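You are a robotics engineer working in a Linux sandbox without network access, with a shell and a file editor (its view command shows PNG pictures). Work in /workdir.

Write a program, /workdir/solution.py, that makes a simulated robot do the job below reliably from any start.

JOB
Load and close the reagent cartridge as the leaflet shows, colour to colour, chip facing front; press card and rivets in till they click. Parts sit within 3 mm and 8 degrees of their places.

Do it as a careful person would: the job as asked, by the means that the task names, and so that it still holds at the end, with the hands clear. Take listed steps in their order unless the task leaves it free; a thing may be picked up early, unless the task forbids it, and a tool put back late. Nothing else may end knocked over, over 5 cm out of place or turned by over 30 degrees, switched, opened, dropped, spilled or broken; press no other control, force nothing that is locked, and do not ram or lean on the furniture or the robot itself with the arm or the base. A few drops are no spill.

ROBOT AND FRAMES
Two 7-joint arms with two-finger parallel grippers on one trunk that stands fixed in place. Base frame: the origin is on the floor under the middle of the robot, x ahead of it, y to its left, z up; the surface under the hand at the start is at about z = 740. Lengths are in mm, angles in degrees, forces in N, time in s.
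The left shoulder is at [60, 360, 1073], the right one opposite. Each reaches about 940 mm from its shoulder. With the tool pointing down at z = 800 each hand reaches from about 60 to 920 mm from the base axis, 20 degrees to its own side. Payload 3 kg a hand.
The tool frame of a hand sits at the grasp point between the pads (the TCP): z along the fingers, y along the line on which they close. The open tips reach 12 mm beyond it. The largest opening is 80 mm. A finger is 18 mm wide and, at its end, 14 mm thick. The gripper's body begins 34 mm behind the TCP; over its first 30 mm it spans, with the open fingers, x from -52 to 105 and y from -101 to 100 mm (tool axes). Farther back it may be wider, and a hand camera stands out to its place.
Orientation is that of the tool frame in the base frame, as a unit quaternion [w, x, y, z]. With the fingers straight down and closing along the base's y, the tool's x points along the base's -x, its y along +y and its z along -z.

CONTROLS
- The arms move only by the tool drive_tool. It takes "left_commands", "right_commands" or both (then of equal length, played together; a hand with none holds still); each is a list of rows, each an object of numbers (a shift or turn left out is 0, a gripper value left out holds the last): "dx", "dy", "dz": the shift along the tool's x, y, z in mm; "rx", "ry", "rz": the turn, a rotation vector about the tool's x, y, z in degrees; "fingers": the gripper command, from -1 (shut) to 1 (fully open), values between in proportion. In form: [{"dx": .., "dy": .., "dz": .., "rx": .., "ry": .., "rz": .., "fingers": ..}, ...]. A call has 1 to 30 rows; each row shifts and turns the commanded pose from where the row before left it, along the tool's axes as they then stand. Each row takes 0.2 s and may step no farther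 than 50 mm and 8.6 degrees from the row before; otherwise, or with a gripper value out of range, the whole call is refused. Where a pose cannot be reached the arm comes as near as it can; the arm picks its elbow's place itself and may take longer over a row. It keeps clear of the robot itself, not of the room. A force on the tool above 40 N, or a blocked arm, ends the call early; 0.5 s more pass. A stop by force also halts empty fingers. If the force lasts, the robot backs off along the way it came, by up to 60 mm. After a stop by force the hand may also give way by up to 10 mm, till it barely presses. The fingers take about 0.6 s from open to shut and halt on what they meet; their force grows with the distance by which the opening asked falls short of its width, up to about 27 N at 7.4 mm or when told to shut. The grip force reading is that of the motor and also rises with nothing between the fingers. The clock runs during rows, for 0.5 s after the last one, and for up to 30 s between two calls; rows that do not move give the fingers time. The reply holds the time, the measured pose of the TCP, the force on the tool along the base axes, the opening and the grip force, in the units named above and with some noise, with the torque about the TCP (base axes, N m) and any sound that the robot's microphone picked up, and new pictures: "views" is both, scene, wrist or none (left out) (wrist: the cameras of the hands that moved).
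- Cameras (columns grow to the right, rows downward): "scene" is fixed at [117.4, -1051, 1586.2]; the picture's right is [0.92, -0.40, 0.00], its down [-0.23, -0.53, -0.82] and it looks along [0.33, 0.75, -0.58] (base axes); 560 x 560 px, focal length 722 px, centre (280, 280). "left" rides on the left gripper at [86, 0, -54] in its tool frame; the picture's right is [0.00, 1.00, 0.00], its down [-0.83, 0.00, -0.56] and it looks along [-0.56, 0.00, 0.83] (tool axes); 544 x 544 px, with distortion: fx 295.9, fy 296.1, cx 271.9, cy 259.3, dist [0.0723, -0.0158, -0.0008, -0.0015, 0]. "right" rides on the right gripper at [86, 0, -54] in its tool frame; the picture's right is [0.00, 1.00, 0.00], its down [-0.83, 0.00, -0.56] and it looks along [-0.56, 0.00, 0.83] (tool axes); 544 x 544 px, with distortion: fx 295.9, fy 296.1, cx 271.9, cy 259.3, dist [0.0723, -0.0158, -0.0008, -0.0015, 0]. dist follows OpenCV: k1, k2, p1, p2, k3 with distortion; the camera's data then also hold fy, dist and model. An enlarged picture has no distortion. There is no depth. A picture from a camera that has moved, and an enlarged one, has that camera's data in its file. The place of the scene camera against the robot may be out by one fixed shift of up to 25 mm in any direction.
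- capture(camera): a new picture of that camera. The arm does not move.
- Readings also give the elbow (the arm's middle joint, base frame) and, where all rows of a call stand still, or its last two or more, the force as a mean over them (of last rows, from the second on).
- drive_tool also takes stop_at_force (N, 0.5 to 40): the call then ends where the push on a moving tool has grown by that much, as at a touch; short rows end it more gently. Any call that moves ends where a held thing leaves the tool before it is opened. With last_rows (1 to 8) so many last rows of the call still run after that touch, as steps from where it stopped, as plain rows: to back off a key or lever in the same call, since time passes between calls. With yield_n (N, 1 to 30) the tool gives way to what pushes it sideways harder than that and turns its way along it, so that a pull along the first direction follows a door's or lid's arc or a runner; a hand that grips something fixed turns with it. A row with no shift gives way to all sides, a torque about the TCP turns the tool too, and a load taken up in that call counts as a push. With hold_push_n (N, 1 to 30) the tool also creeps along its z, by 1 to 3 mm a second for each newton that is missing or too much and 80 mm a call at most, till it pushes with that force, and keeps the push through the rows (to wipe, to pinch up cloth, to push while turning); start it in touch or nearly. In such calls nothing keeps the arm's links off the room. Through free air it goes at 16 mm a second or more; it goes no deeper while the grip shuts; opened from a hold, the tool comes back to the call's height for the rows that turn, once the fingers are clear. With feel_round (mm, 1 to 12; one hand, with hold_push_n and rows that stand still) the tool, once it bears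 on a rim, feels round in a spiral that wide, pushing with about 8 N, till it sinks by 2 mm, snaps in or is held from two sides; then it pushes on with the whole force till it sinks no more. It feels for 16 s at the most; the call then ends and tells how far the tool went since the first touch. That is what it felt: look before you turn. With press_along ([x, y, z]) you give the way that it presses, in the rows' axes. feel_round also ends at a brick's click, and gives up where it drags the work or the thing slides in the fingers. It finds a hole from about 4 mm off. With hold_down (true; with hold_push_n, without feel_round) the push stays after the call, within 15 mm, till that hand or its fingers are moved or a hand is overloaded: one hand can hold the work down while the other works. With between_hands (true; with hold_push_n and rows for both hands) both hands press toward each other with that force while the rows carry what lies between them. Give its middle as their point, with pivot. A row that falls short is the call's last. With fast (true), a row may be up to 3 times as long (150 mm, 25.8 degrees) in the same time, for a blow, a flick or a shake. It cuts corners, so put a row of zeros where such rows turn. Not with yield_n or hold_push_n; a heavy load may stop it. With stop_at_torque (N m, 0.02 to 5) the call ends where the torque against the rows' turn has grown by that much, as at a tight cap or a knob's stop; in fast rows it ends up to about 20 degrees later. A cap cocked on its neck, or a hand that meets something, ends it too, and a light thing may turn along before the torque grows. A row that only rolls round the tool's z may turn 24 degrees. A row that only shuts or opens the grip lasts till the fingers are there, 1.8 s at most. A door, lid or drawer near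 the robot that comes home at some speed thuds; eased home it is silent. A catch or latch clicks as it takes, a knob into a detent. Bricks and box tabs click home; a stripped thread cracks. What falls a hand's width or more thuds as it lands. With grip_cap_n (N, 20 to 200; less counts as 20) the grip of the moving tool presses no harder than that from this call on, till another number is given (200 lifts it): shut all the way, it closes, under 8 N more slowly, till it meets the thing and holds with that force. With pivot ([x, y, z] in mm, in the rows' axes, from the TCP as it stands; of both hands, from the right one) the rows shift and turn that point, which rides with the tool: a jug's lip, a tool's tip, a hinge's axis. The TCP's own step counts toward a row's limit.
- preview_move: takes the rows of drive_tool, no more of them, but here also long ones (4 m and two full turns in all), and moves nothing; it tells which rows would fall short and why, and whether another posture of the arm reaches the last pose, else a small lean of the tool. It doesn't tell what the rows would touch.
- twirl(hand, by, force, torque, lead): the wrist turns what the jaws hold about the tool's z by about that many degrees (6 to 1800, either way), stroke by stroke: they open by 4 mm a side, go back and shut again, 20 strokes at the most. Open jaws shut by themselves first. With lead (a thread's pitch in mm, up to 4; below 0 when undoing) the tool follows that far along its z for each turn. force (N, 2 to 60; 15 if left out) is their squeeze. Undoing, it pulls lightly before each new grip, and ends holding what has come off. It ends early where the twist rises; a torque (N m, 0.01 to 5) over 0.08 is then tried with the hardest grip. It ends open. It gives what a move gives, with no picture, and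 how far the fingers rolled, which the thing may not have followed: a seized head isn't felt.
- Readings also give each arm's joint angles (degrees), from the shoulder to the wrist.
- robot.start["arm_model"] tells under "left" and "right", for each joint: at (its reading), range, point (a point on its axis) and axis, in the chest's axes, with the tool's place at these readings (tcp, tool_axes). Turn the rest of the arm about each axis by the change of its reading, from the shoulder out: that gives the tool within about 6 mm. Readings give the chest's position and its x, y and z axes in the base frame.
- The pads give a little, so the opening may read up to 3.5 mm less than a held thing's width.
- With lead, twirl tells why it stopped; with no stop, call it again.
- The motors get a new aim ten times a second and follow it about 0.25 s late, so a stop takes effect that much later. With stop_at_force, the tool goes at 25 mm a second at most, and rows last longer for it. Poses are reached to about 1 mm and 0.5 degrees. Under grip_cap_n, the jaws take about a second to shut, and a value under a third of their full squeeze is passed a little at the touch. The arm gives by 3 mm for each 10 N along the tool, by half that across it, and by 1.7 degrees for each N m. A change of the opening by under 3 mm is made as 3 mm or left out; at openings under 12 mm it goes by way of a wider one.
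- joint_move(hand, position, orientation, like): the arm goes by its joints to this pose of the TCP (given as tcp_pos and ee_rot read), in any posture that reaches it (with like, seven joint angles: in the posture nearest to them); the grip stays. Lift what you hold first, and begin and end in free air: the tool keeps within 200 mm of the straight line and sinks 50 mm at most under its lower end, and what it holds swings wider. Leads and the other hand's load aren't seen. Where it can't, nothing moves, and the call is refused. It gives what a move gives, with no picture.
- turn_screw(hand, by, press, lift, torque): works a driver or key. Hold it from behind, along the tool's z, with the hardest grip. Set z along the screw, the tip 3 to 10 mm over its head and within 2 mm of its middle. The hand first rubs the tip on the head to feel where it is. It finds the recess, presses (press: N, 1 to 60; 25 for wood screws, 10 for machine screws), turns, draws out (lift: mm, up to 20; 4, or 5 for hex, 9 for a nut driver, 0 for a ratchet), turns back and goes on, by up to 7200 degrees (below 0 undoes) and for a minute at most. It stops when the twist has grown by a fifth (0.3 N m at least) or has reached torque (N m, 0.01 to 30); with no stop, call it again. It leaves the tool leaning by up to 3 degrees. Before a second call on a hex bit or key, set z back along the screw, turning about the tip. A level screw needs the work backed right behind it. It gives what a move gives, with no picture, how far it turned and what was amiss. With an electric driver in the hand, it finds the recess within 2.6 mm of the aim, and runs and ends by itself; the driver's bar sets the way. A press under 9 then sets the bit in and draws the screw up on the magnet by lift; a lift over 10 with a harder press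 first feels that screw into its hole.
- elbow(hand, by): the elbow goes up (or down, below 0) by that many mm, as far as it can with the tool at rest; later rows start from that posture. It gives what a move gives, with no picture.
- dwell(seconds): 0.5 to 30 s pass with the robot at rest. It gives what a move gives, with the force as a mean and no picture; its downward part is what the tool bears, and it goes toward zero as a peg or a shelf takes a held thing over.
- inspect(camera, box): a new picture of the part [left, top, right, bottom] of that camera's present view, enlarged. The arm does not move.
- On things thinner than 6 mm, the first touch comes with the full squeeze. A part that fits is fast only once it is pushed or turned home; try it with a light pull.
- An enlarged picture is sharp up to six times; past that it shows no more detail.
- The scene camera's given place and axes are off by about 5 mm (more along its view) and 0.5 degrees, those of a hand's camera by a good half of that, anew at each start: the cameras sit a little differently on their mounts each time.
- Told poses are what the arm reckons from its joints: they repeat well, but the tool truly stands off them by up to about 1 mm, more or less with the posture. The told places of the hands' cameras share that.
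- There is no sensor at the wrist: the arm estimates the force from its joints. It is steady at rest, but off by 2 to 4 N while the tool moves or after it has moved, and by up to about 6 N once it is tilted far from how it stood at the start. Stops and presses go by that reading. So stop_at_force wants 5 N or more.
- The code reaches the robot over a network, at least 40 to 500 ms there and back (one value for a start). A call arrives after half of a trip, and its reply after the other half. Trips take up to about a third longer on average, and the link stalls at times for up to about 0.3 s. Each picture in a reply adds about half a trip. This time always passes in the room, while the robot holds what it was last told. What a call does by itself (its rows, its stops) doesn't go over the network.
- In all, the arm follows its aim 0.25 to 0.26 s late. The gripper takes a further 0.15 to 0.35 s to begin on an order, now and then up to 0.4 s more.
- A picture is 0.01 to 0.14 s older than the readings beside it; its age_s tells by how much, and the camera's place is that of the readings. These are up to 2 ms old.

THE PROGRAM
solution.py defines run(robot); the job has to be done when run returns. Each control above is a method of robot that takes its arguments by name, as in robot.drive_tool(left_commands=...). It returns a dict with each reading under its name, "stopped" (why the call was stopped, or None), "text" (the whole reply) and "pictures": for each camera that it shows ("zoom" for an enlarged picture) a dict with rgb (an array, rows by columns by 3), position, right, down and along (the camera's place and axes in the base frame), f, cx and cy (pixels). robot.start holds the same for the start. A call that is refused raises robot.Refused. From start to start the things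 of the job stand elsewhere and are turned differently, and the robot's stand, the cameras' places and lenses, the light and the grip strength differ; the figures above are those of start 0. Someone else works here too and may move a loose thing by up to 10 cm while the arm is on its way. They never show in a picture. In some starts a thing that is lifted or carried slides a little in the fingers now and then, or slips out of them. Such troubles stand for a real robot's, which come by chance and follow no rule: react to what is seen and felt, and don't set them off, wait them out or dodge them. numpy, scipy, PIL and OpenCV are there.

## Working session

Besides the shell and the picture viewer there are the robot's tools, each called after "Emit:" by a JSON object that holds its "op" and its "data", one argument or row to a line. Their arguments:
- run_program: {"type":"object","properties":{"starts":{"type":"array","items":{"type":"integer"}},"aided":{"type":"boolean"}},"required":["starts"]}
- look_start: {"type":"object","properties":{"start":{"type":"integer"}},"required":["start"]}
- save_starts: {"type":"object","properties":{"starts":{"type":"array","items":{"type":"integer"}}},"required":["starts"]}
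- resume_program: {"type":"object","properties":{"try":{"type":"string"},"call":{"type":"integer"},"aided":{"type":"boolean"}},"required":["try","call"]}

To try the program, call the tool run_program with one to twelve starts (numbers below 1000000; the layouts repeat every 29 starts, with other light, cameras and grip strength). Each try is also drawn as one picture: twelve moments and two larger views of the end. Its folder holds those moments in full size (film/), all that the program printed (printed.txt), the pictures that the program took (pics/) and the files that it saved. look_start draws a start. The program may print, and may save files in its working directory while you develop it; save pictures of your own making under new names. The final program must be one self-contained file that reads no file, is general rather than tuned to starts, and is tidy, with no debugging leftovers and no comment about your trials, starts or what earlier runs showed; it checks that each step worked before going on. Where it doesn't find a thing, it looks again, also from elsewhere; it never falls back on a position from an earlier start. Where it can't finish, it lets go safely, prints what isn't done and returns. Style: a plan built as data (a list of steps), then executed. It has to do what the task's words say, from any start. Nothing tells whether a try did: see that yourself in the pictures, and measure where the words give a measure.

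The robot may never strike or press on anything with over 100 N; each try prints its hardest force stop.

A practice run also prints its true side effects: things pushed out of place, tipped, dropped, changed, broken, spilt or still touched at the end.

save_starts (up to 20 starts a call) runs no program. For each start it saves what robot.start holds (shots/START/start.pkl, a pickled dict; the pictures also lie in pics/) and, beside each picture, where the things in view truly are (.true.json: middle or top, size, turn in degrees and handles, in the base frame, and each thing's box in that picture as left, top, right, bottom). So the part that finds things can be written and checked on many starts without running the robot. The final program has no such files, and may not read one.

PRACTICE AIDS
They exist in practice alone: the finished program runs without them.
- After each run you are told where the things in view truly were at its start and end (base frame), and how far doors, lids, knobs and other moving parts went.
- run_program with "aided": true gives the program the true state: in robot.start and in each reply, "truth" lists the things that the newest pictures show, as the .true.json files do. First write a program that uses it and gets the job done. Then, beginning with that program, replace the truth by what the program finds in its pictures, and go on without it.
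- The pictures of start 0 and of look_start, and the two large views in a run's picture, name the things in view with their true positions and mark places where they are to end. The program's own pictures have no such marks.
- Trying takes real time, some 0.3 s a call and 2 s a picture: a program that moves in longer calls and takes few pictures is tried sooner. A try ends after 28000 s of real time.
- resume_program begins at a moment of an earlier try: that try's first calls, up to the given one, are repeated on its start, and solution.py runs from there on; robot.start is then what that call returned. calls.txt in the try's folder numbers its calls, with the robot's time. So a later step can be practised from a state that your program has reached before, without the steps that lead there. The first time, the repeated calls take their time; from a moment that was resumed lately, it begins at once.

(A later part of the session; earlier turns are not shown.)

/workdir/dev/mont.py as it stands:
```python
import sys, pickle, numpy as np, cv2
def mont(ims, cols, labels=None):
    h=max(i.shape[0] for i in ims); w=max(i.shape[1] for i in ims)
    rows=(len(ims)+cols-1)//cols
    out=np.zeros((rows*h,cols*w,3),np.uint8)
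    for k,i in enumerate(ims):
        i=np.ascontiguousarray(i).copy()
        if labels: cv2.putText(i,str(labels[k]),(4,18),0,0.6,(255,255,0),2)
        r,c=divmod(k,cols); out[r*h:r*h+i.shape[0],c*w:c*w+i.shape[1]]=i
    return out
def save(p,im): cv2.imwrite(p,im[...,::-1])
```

View /workdir/tmp/a.png

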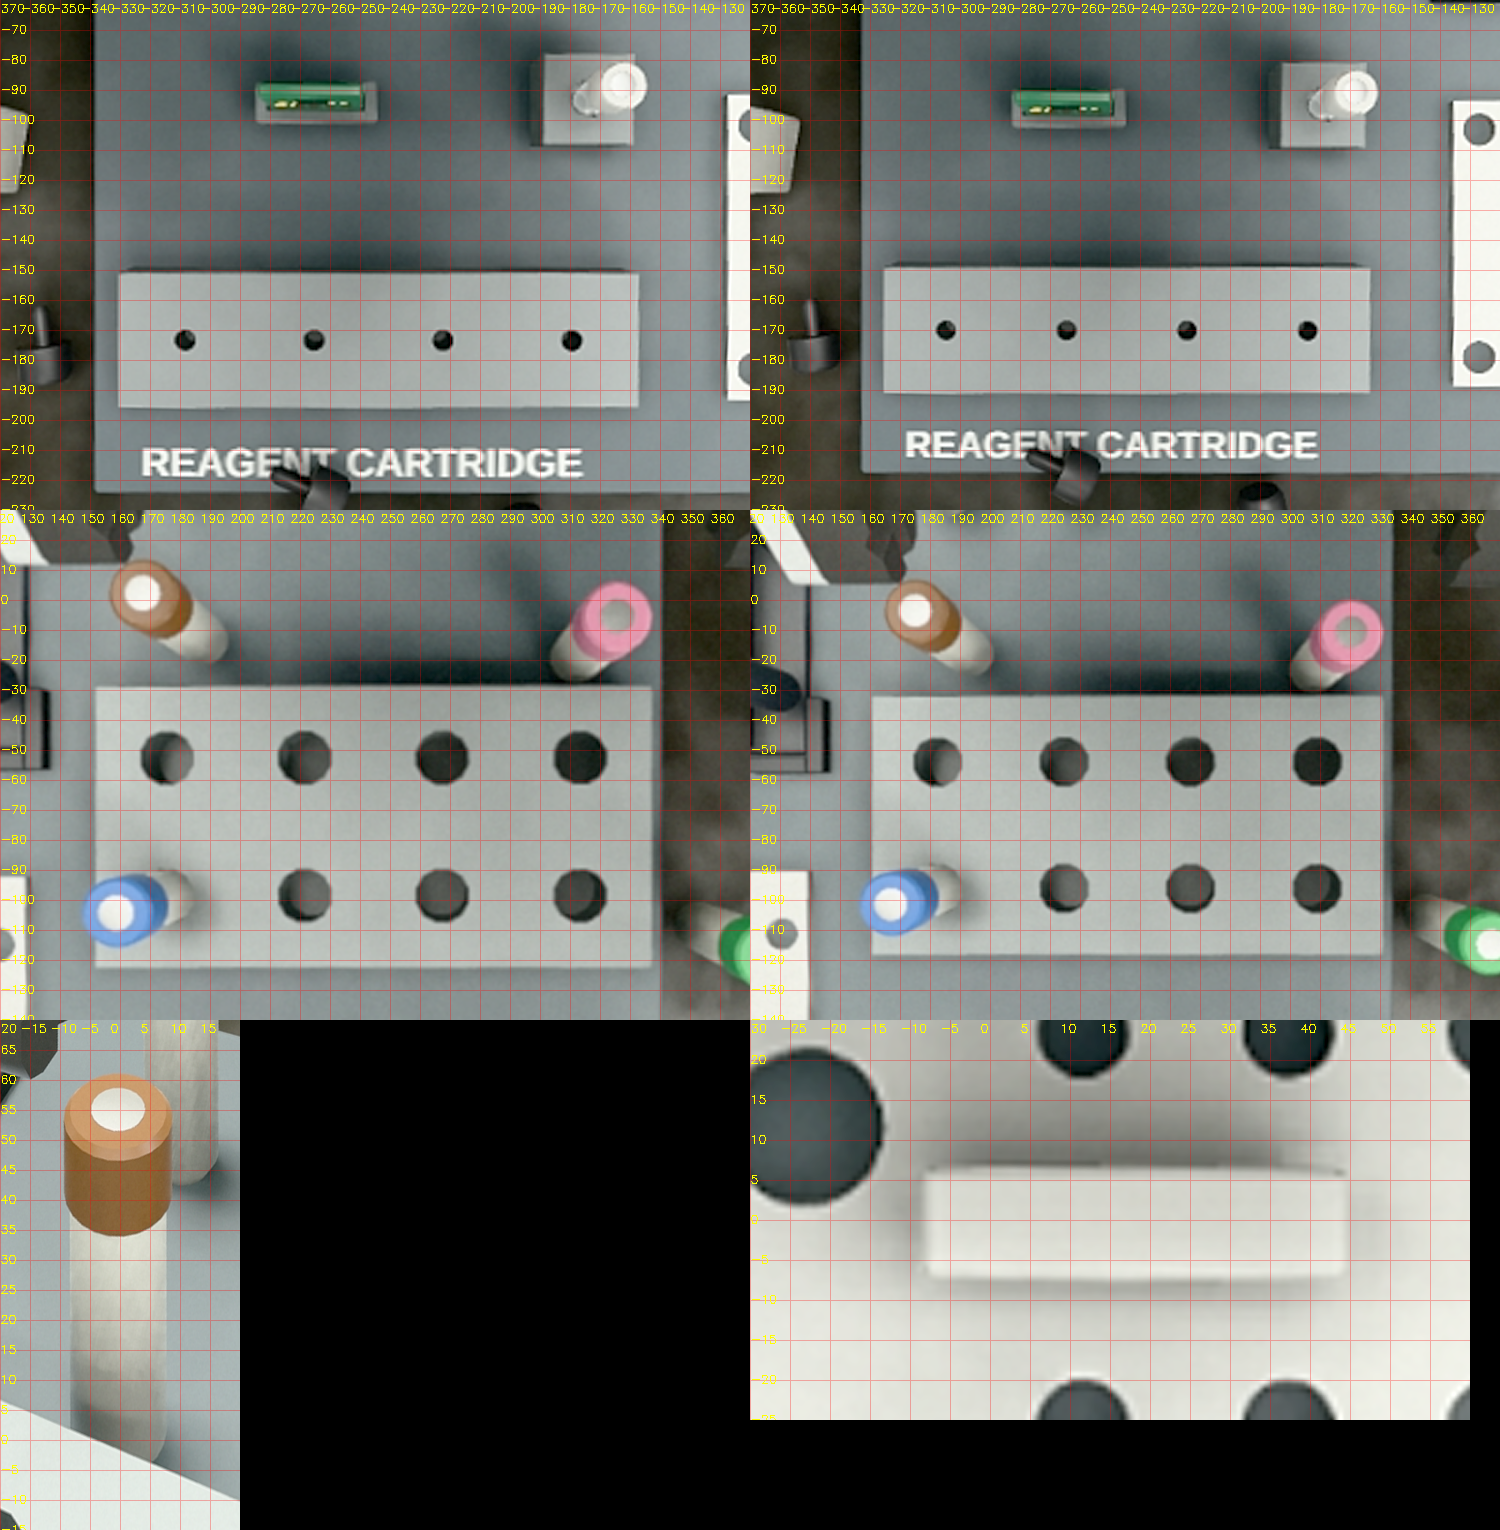

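View /workdir/tmp/b.png

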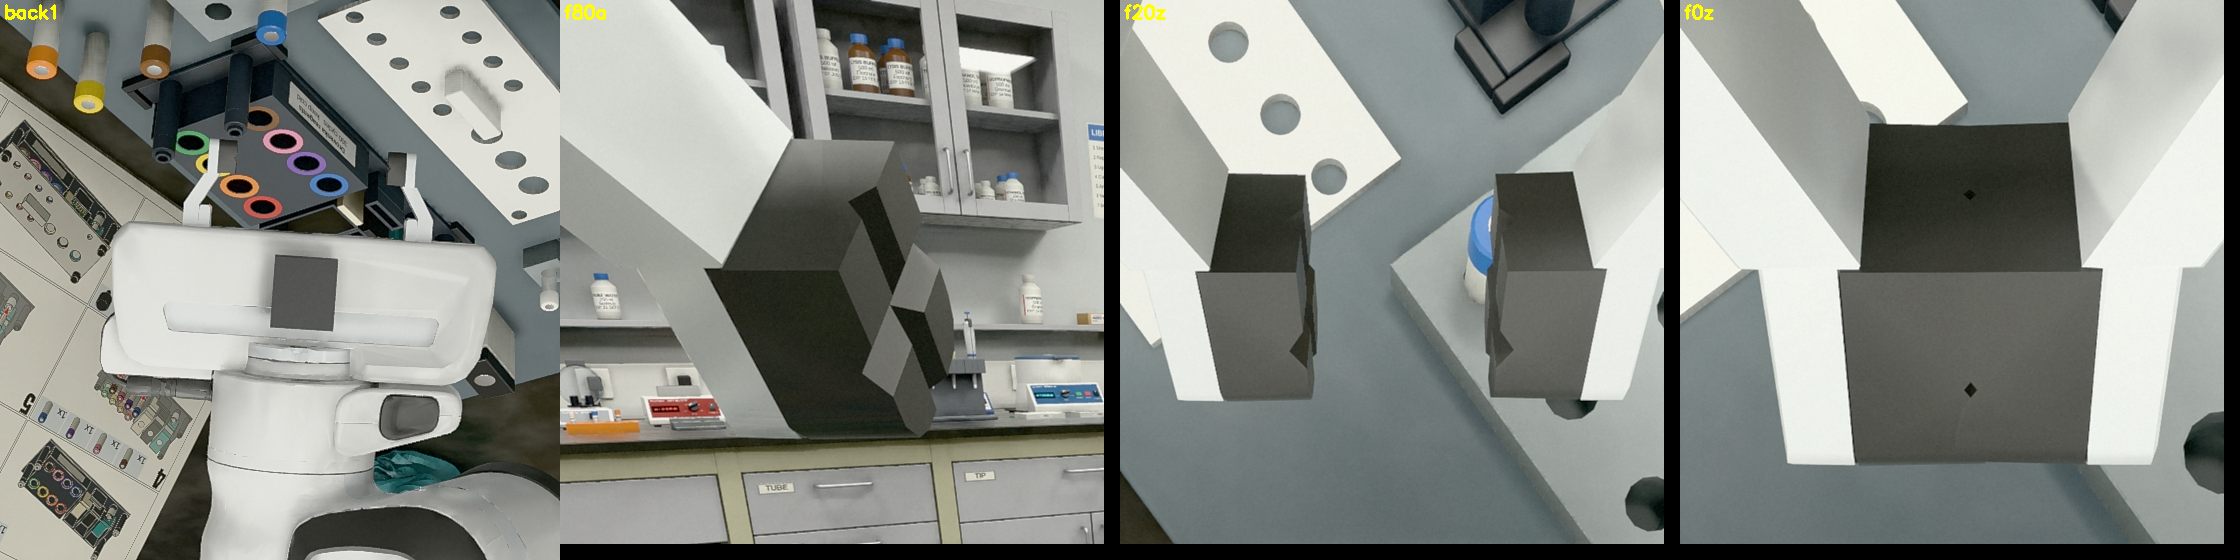

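```bash
cd /workdir && ls -la . dev runs tmp | head -100 && cat dev/probe_lib.py && cat dev/ba.py
```

```text
.:
total 44
drwxr-xr-x  8 agent agent 4096 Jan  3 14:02 .
drwxr-xr-x 22 root  root  4096 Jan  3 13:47 ..
drwxr-xr-x  2 agent agent 4096 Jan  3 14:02 dev
drwxr-xr-x  2 agent agent 4096 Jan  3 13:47 pics
drwxr-xr-x  6 agent agent 4096 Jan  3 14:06 runs
drwxr-xr-x 31 agent agent 4096 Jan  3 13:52 shots
-rw-r--r--  1 agent agent 4554 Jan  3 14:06 solution.py
drwxr-xr-x  3 agent agent 4096 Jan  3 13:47 start0
drwxr-xr-x  2 agent agent 4096 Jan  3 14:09 tmp

dev:
total 36
drwxr-xr-x 2 agent agent 4096 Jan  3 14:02 .
drwxr-xr-x 8 agent agent 4096 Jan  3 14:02 ..
-rw-r--r-- 1 agent agent 4713 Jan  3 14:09 ba.py
-rw-r--r-- 1 agent agent 1542 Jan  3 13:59 handgrid.py
-rw-r--r-- 1 agent agent  496 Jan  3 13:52 mont.py
-rw-r--r-- 1 agent agent 2385 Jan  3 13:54 probe_lib.py
-rw-r--r-- 1 agent agent  278 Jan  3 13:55 sh.py
-rw-r--r-- 1 agent agent  338 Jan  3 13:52 truth.py

runs:
total 24
drwxr-xr-x 6 agent agent 4096 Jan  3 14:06 .
drwxr-xr-x 8 agent agent 4096 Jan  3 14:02 ..
drwxr-xr-x 4 agent agent 4096 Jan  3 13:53 003_start0
drwxr-xr-x 4 agent agent 4096 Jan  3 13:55 004_start0
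drwxr-xr-x 4 agent agent 4096 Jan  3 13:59 005_start0
drwxr-xr-x 4 agent agent 4096 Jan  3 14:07 006_start0

tmp:
total 16448
drwxr-xr-x 2 agent agent    4096 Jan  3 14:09 .
drwxr-xr-x 8 agent agent    4096 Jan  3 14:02 ..
-rw-r--r-- 1 agent agent 2280757 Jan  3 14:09 a.png
-rw-r--r-- 1 agent agent 1644340 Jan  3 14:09 b.png
-rw-r--r-- 1 agent agent 4171740 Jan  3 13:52 m0.png
-rw-r--r-- 1 agent agent 4415955 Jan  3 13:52 m1.png
-rw-r--r-- 1 agent agent 4277158 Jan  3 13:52 m2.png
-rw-r--r-- 1 agent agent     432 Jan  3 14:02 o1.py
-rw-r--r-- 1 agent agent    1775 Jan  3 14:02 o2.py
-rw-r--r-- 1 agent agent    1488 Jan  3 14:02 o3.py
-rw-r--r-- 1 agent agent    1899 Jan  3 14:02 o4.py
-rw-r--r-- 1 agent agent    1282 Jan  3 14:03 o5.py
-rw-r--r-- 1 agent agent    2799 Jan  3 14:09 o6.py
-rw-r--r-- 1 agent agent    1580 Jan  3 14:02 par.pkl
-rw-r--r-- 1 agent agent    1915 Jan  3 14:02 par2.pkl
import numpy as np, pickle
from scipy.spatial.transform import Rotation as Rot
def pose(r,h):
    q=r[h+'_ee_rot']; return np.array(r[h+'_tcp_pos']), Rot.from_quat([q[1],q[2],q[3],q[0]]).as_matrix()
DOWN=np.diag([-1.,1,-1])
def rot(ax,a): return Rot.from_euler(ax,a,degrees=True).as_matrix()
class P:
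    def __init__(s,robot): s.robot=robot; s.r=robot.start; s.shots={}; s.f={'left':1,'right':1}
    def goto(s,h,p,R,fingers=None,views='none',v=40,still=2,**kw):
        if fingers is None: fingers=s.f[h]
        s.f[h]=fingers
        p0,R0=pose(s.r,h)
        rv=Rot.from_matrix(R0.T@R).as_rotvec(degrees=True)
        n=int(max(np.linalg.norm(np.array(p)-p0)/v,np.linalg.norm(rv)/8))+1
        rows=[];Rc=R0
        for i in range(n):
            d=Rc.T@(np.array(p)-p0)/n
            rows.append(dict(dx=d[0],dy=d[1],dz=d[2],rx=rv[0]/n,ry=rv[1]/n,rz=rv[2]/n,fingers=fingers))
            Rc=Rc@Rot.from_rotvec(rv/n,degrees=True).as_matrix()
        rows+=[dict(fingers=fingers)]*still
        while rows:
            s.r=s.robot.drive_tool(**{h+'_commands':rows[:30]},views=views,**kw); rows=rows[30:]
        p1,R1=pose(s.r,h)
        print(h,np.round(p,1),'->',p1,'ang err %.2f'%np.degrees(Rot.from_matrix(R.T@R1).magnitude()),'F',s.r[h+'_force'],'w',s.r[h+'_grip_width'],s.r[h+'_gripper_force'],s.r['stopped'],s.r[h+'_joint angles'])
        return s.r
    def cap(s,h,name):
        r=s.robot.capture(camera=h); pic=r['pictures'][h]; s.pic=pic
        s.shots[name]=dict(pic,tcp=pose(s.r,h) if h!='scene' else None,truth=r.get('truth')); return pic
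    def zoom(s,h,name,pt,half=45):
        pic=s.pic; d=np.array(pt)-pic['position']
        u=pic['cx']+pic['f']*(d@pic['right'])/(d@pic['along']); v=pic['cy']+pic['f']*(d@pic['down'])/(d@pic['along'])
        u=min(max(u,half),543-half); v=min(max(v,half),543-half)
        r=s.robot.inspect(camera=h,box=[int(u-half),int(v-half),int(u+half),int(v+half)])
        s.shots[name]=dict(r['pictures']['zoom'],tcp=pose(s.r,h) if h!='scene' else None,truth=r.get('truth'))
    def save(s): pickle.dump(s.shots,open('shots.pkl','wb'))
def campose(target,dist,elev,az):
    "tool pose whose camera looks at target from dist, elevation elev, heading az"
    R=rot('z',az)@rot('y',elev-56)@DOWN
    along=R@np.array([-0.56,0,0.83]); along/=np.linalg.norm(along)
    c=np.array(target)-dist*along
    return c-R@np.array([86,0,-54]),R
import sys; sys.path.insert(0,'/workdir/dev')
from mont import *
from scipy.spatial.transform import Rotation as Rot
from scipy.optimize import least_squares
def rz(a): return Rot.from_euler('z',a,degrees=True).as_matrix()
def cam(pic,he,dv=np.zeros(6)):
    R=np.array([pic['right'],pic['down'],pic['along']]); u,_,vt=np.linalg.svd(R); R=u@vt
    C=pic['position']+R.T@he[:3]
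    R=Rot.from_rotvec(he[3:6],degrees=True).as_matrix()@R
    return C+dv[:3],R@Rot.from_rotvec(dv[3:],degrees=True).as_matrix()
def proj(pic,CR,X):
    q=(X-CR[0])@CR[1].T
    x=q[...,0]/q[...,2]; y=q[...,1]/q[...,2]
    if 'dist' in pic:
        k1,k2,p1,p2,_=pic['dist']; r=np.minimum(x*x+y*y,2); f=1+k1*r+k2*r*r
        x,y=x*f+2*p1*x*y+p2*(r+2*x*x),y*f+2*p2*x*y+p1*(r+2*y*y)
    return np.stack([x*pic['f']+pic['cx'],y*pic.get('fy',pic['f'])+pic['cy']],-1)
def search(img,p,n,L,sign=None):
    s=np.arange(-L,L+.01,.5)
    t=np.c_[-n[:,1],n[:,0]]
    acc=0
    for o in (-1,0,1):
        P=(p+o*t)[:,None]+s[None,:,None]*n[:,None]
        acc=acc+cv2.remap(img,P[...,0].astype('f4'),P[...,1].astype('f4'),cv2.INTER_LINEAR,borderMode=cv2.BORDER_REPLICATE)/3
    d=acc[:,2:]-acc[:,:-2]; g=np.linalg.norm(d,axis=2)
    if sign is not None: g=g*np.where((sign!=0)[:,None],(d.sum(2)*sign[:,None]>0),1)
    k=(g*np.exp(-.5*(s[1:-1]/L)**2))[:,1:-1].argmax(1)+1; i=np.arange(len(p))
    a,b,c=g[i,k-1],g[i,k],g[i,k+1]
    off=s[1:-1][k]+.5*np.clip(.5*(a-c)/np.minimum(a-2*b+c,-1e-6),-1,1)
    return off,b
def circ(c,r,n=36,a0=0,a1=360):
    a=np.radians(np.linspace(a0,a1,n,endpoint=False)); e=np.c_[np.cos(a),np.sin(a),0*a]
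    return np.array(c)+r*e, e
def line(a,b,nrm,n=12):
    t=np.linspace(0,1,n)[:,None]; return np.array(a)*(1-t)+np.array(b)*t, np.tile(np.array(nrm,float),(n,1))
def fit(S,keys,par,free,model,Ls,pv=0.3):
    groups=sorted({k[0] for k in keys})
    for g in groups:
        for i in range(6): par.setdefault(f'v{g}{i}',0.)
    free=list(free)+([f'v{g}{i}' for g in groups for i in range(6)] if pv else [])
    imgs={k:cv2.GaussianBlur(S[k]['rgb'].astype('f4'),(0,0),.8) for k in keys}
    def CR(p,k): return cam(S[k],np.array([p[f'h{i}'] for i in range(6)]),np.array([p[f'v{k[0]}{i}'] for i in range(6)]))
    for L in Ls:
        X,N,sg,T=model(par); obs={}
        for k in keys:
            cr=CR(par,k); p=proj(S[k],cr,X); t=proj(S[k],cr,X+.01*T)-p; t/=np.linalg.norm(t,axis=1)[:,None]
            n=np.c_[-t[:,1],t[:,0]]; n*=np.sign(((proj(S[k],cr,X+.01*N)-p)*n).sum(1))[:,None]
            ok=np.where((p>4).all(1)&(p<540).all(1))[0]
            if len(ok)==0: continue
            sc=S[k]['f']/np.median((X[ok]-cr[0])@cr[1][2])
            off,b=search(imgs[k],p[ok],n[ok],max(L*sc,2.5),sg[ok]); m=b>5
            obs[k]=(ok[m],(p[ok]+off[:,None]*n[ok])[m],n[ok][m],sc)
        def res(x,full=True):
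            p=dict(par); p.update(zip(free,x)); X=model(p)[0]
            r=[((proj(S[k],CR(p,k),X[o[0]])-o[1])*o[2]).sum(1)/o[3]/max(.06,L/4) for k,o in obs.items()]
            r=np.concatenate(r)
            if not full: return r*max(.06,L/4)
            r=np.sign(r)*np.sqrt(np.log1p(r*r))
            return np.r_[r*.3,[p[f]/(pv if int(f[-1])<3 else pv/6) for f in free if f[0]=='v' and len(f)==3],[p[f]/(3 if int(f[-1])<3 else .3) for f in free if f[0]=='h' and len(f)==2]]
        x=least_squares(res,[par[f] for f in free],max_nfev=8,diff_step=None).x
        par.update(zip(free,x)); r=res(x,False)
    print('n',len(r),'med',np.median(abs(r)).round(3),{f:round(float(par[f]),2) for f in free if not (f[0]=='v' and len(f)==3)})
    print({g:[round(float(par[f'v{g}{i}']),2) for i in range(6)] for g in groups})
    return CR
def ortho(pic,CR,o,U,V,u0,u1,v0,v1,sc,step=10):
    us=np.arange(u0,u1,1/sc); vs=np.arange(v1,v0,-1/sc)
    p=proj(pic,CR,o+us[None,:,None]*U+vs[:,None,None]*V).astype('f4')
    im=cv2.remap(pic['rgb'],p[...,0],p[...,1],cv2.INTER_CUBIC); im=(255*(im/255.)**.7).astype('u1'); g=im.copy()
    for u in range(int(np.ceil(u0/step))*step,u1,step): cv2.line(g,(round((u-u0)*sc),0),(round((u-u0)*sc),9999),(255,0,0),1)
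    for v in range(int(np.ceil(v0/step))*step,v1,step): cv2.line(g,(0,round((v1-v)*sc)),(9999,round((v1-v)*sc)),(255,0,0),1)
    im=cv2.addWeighted(im,.7,g,.3,0)
    for u in range(int(np.ceil(u0/step))*step,u1,step): cv2.putText(im,str(u),(int((u-u0)*sc)-10,12),0,.4,(255,255,0),1)
    for v in range(int(np.ceil(v0/step))*step,v1,step): cv2.putText(im,str(v),(0,int((v1-v)*sc)+3),0,.4,(255,255,0),1)
    return im
def overlay(S,k,CR,X):
    im=(255*(S[k]['rgb']/255.)**.7).astype('u1')
    for q in proj(S[k],CR,X):
        if abs(q).max()<1e4: cv2.circle(im,(int(round(q[0]*16)),int(round(q[1]*16))),14,(255,0,0),-1,cv2.LINE_AA,4)
    return im[::-1,::-1]
```

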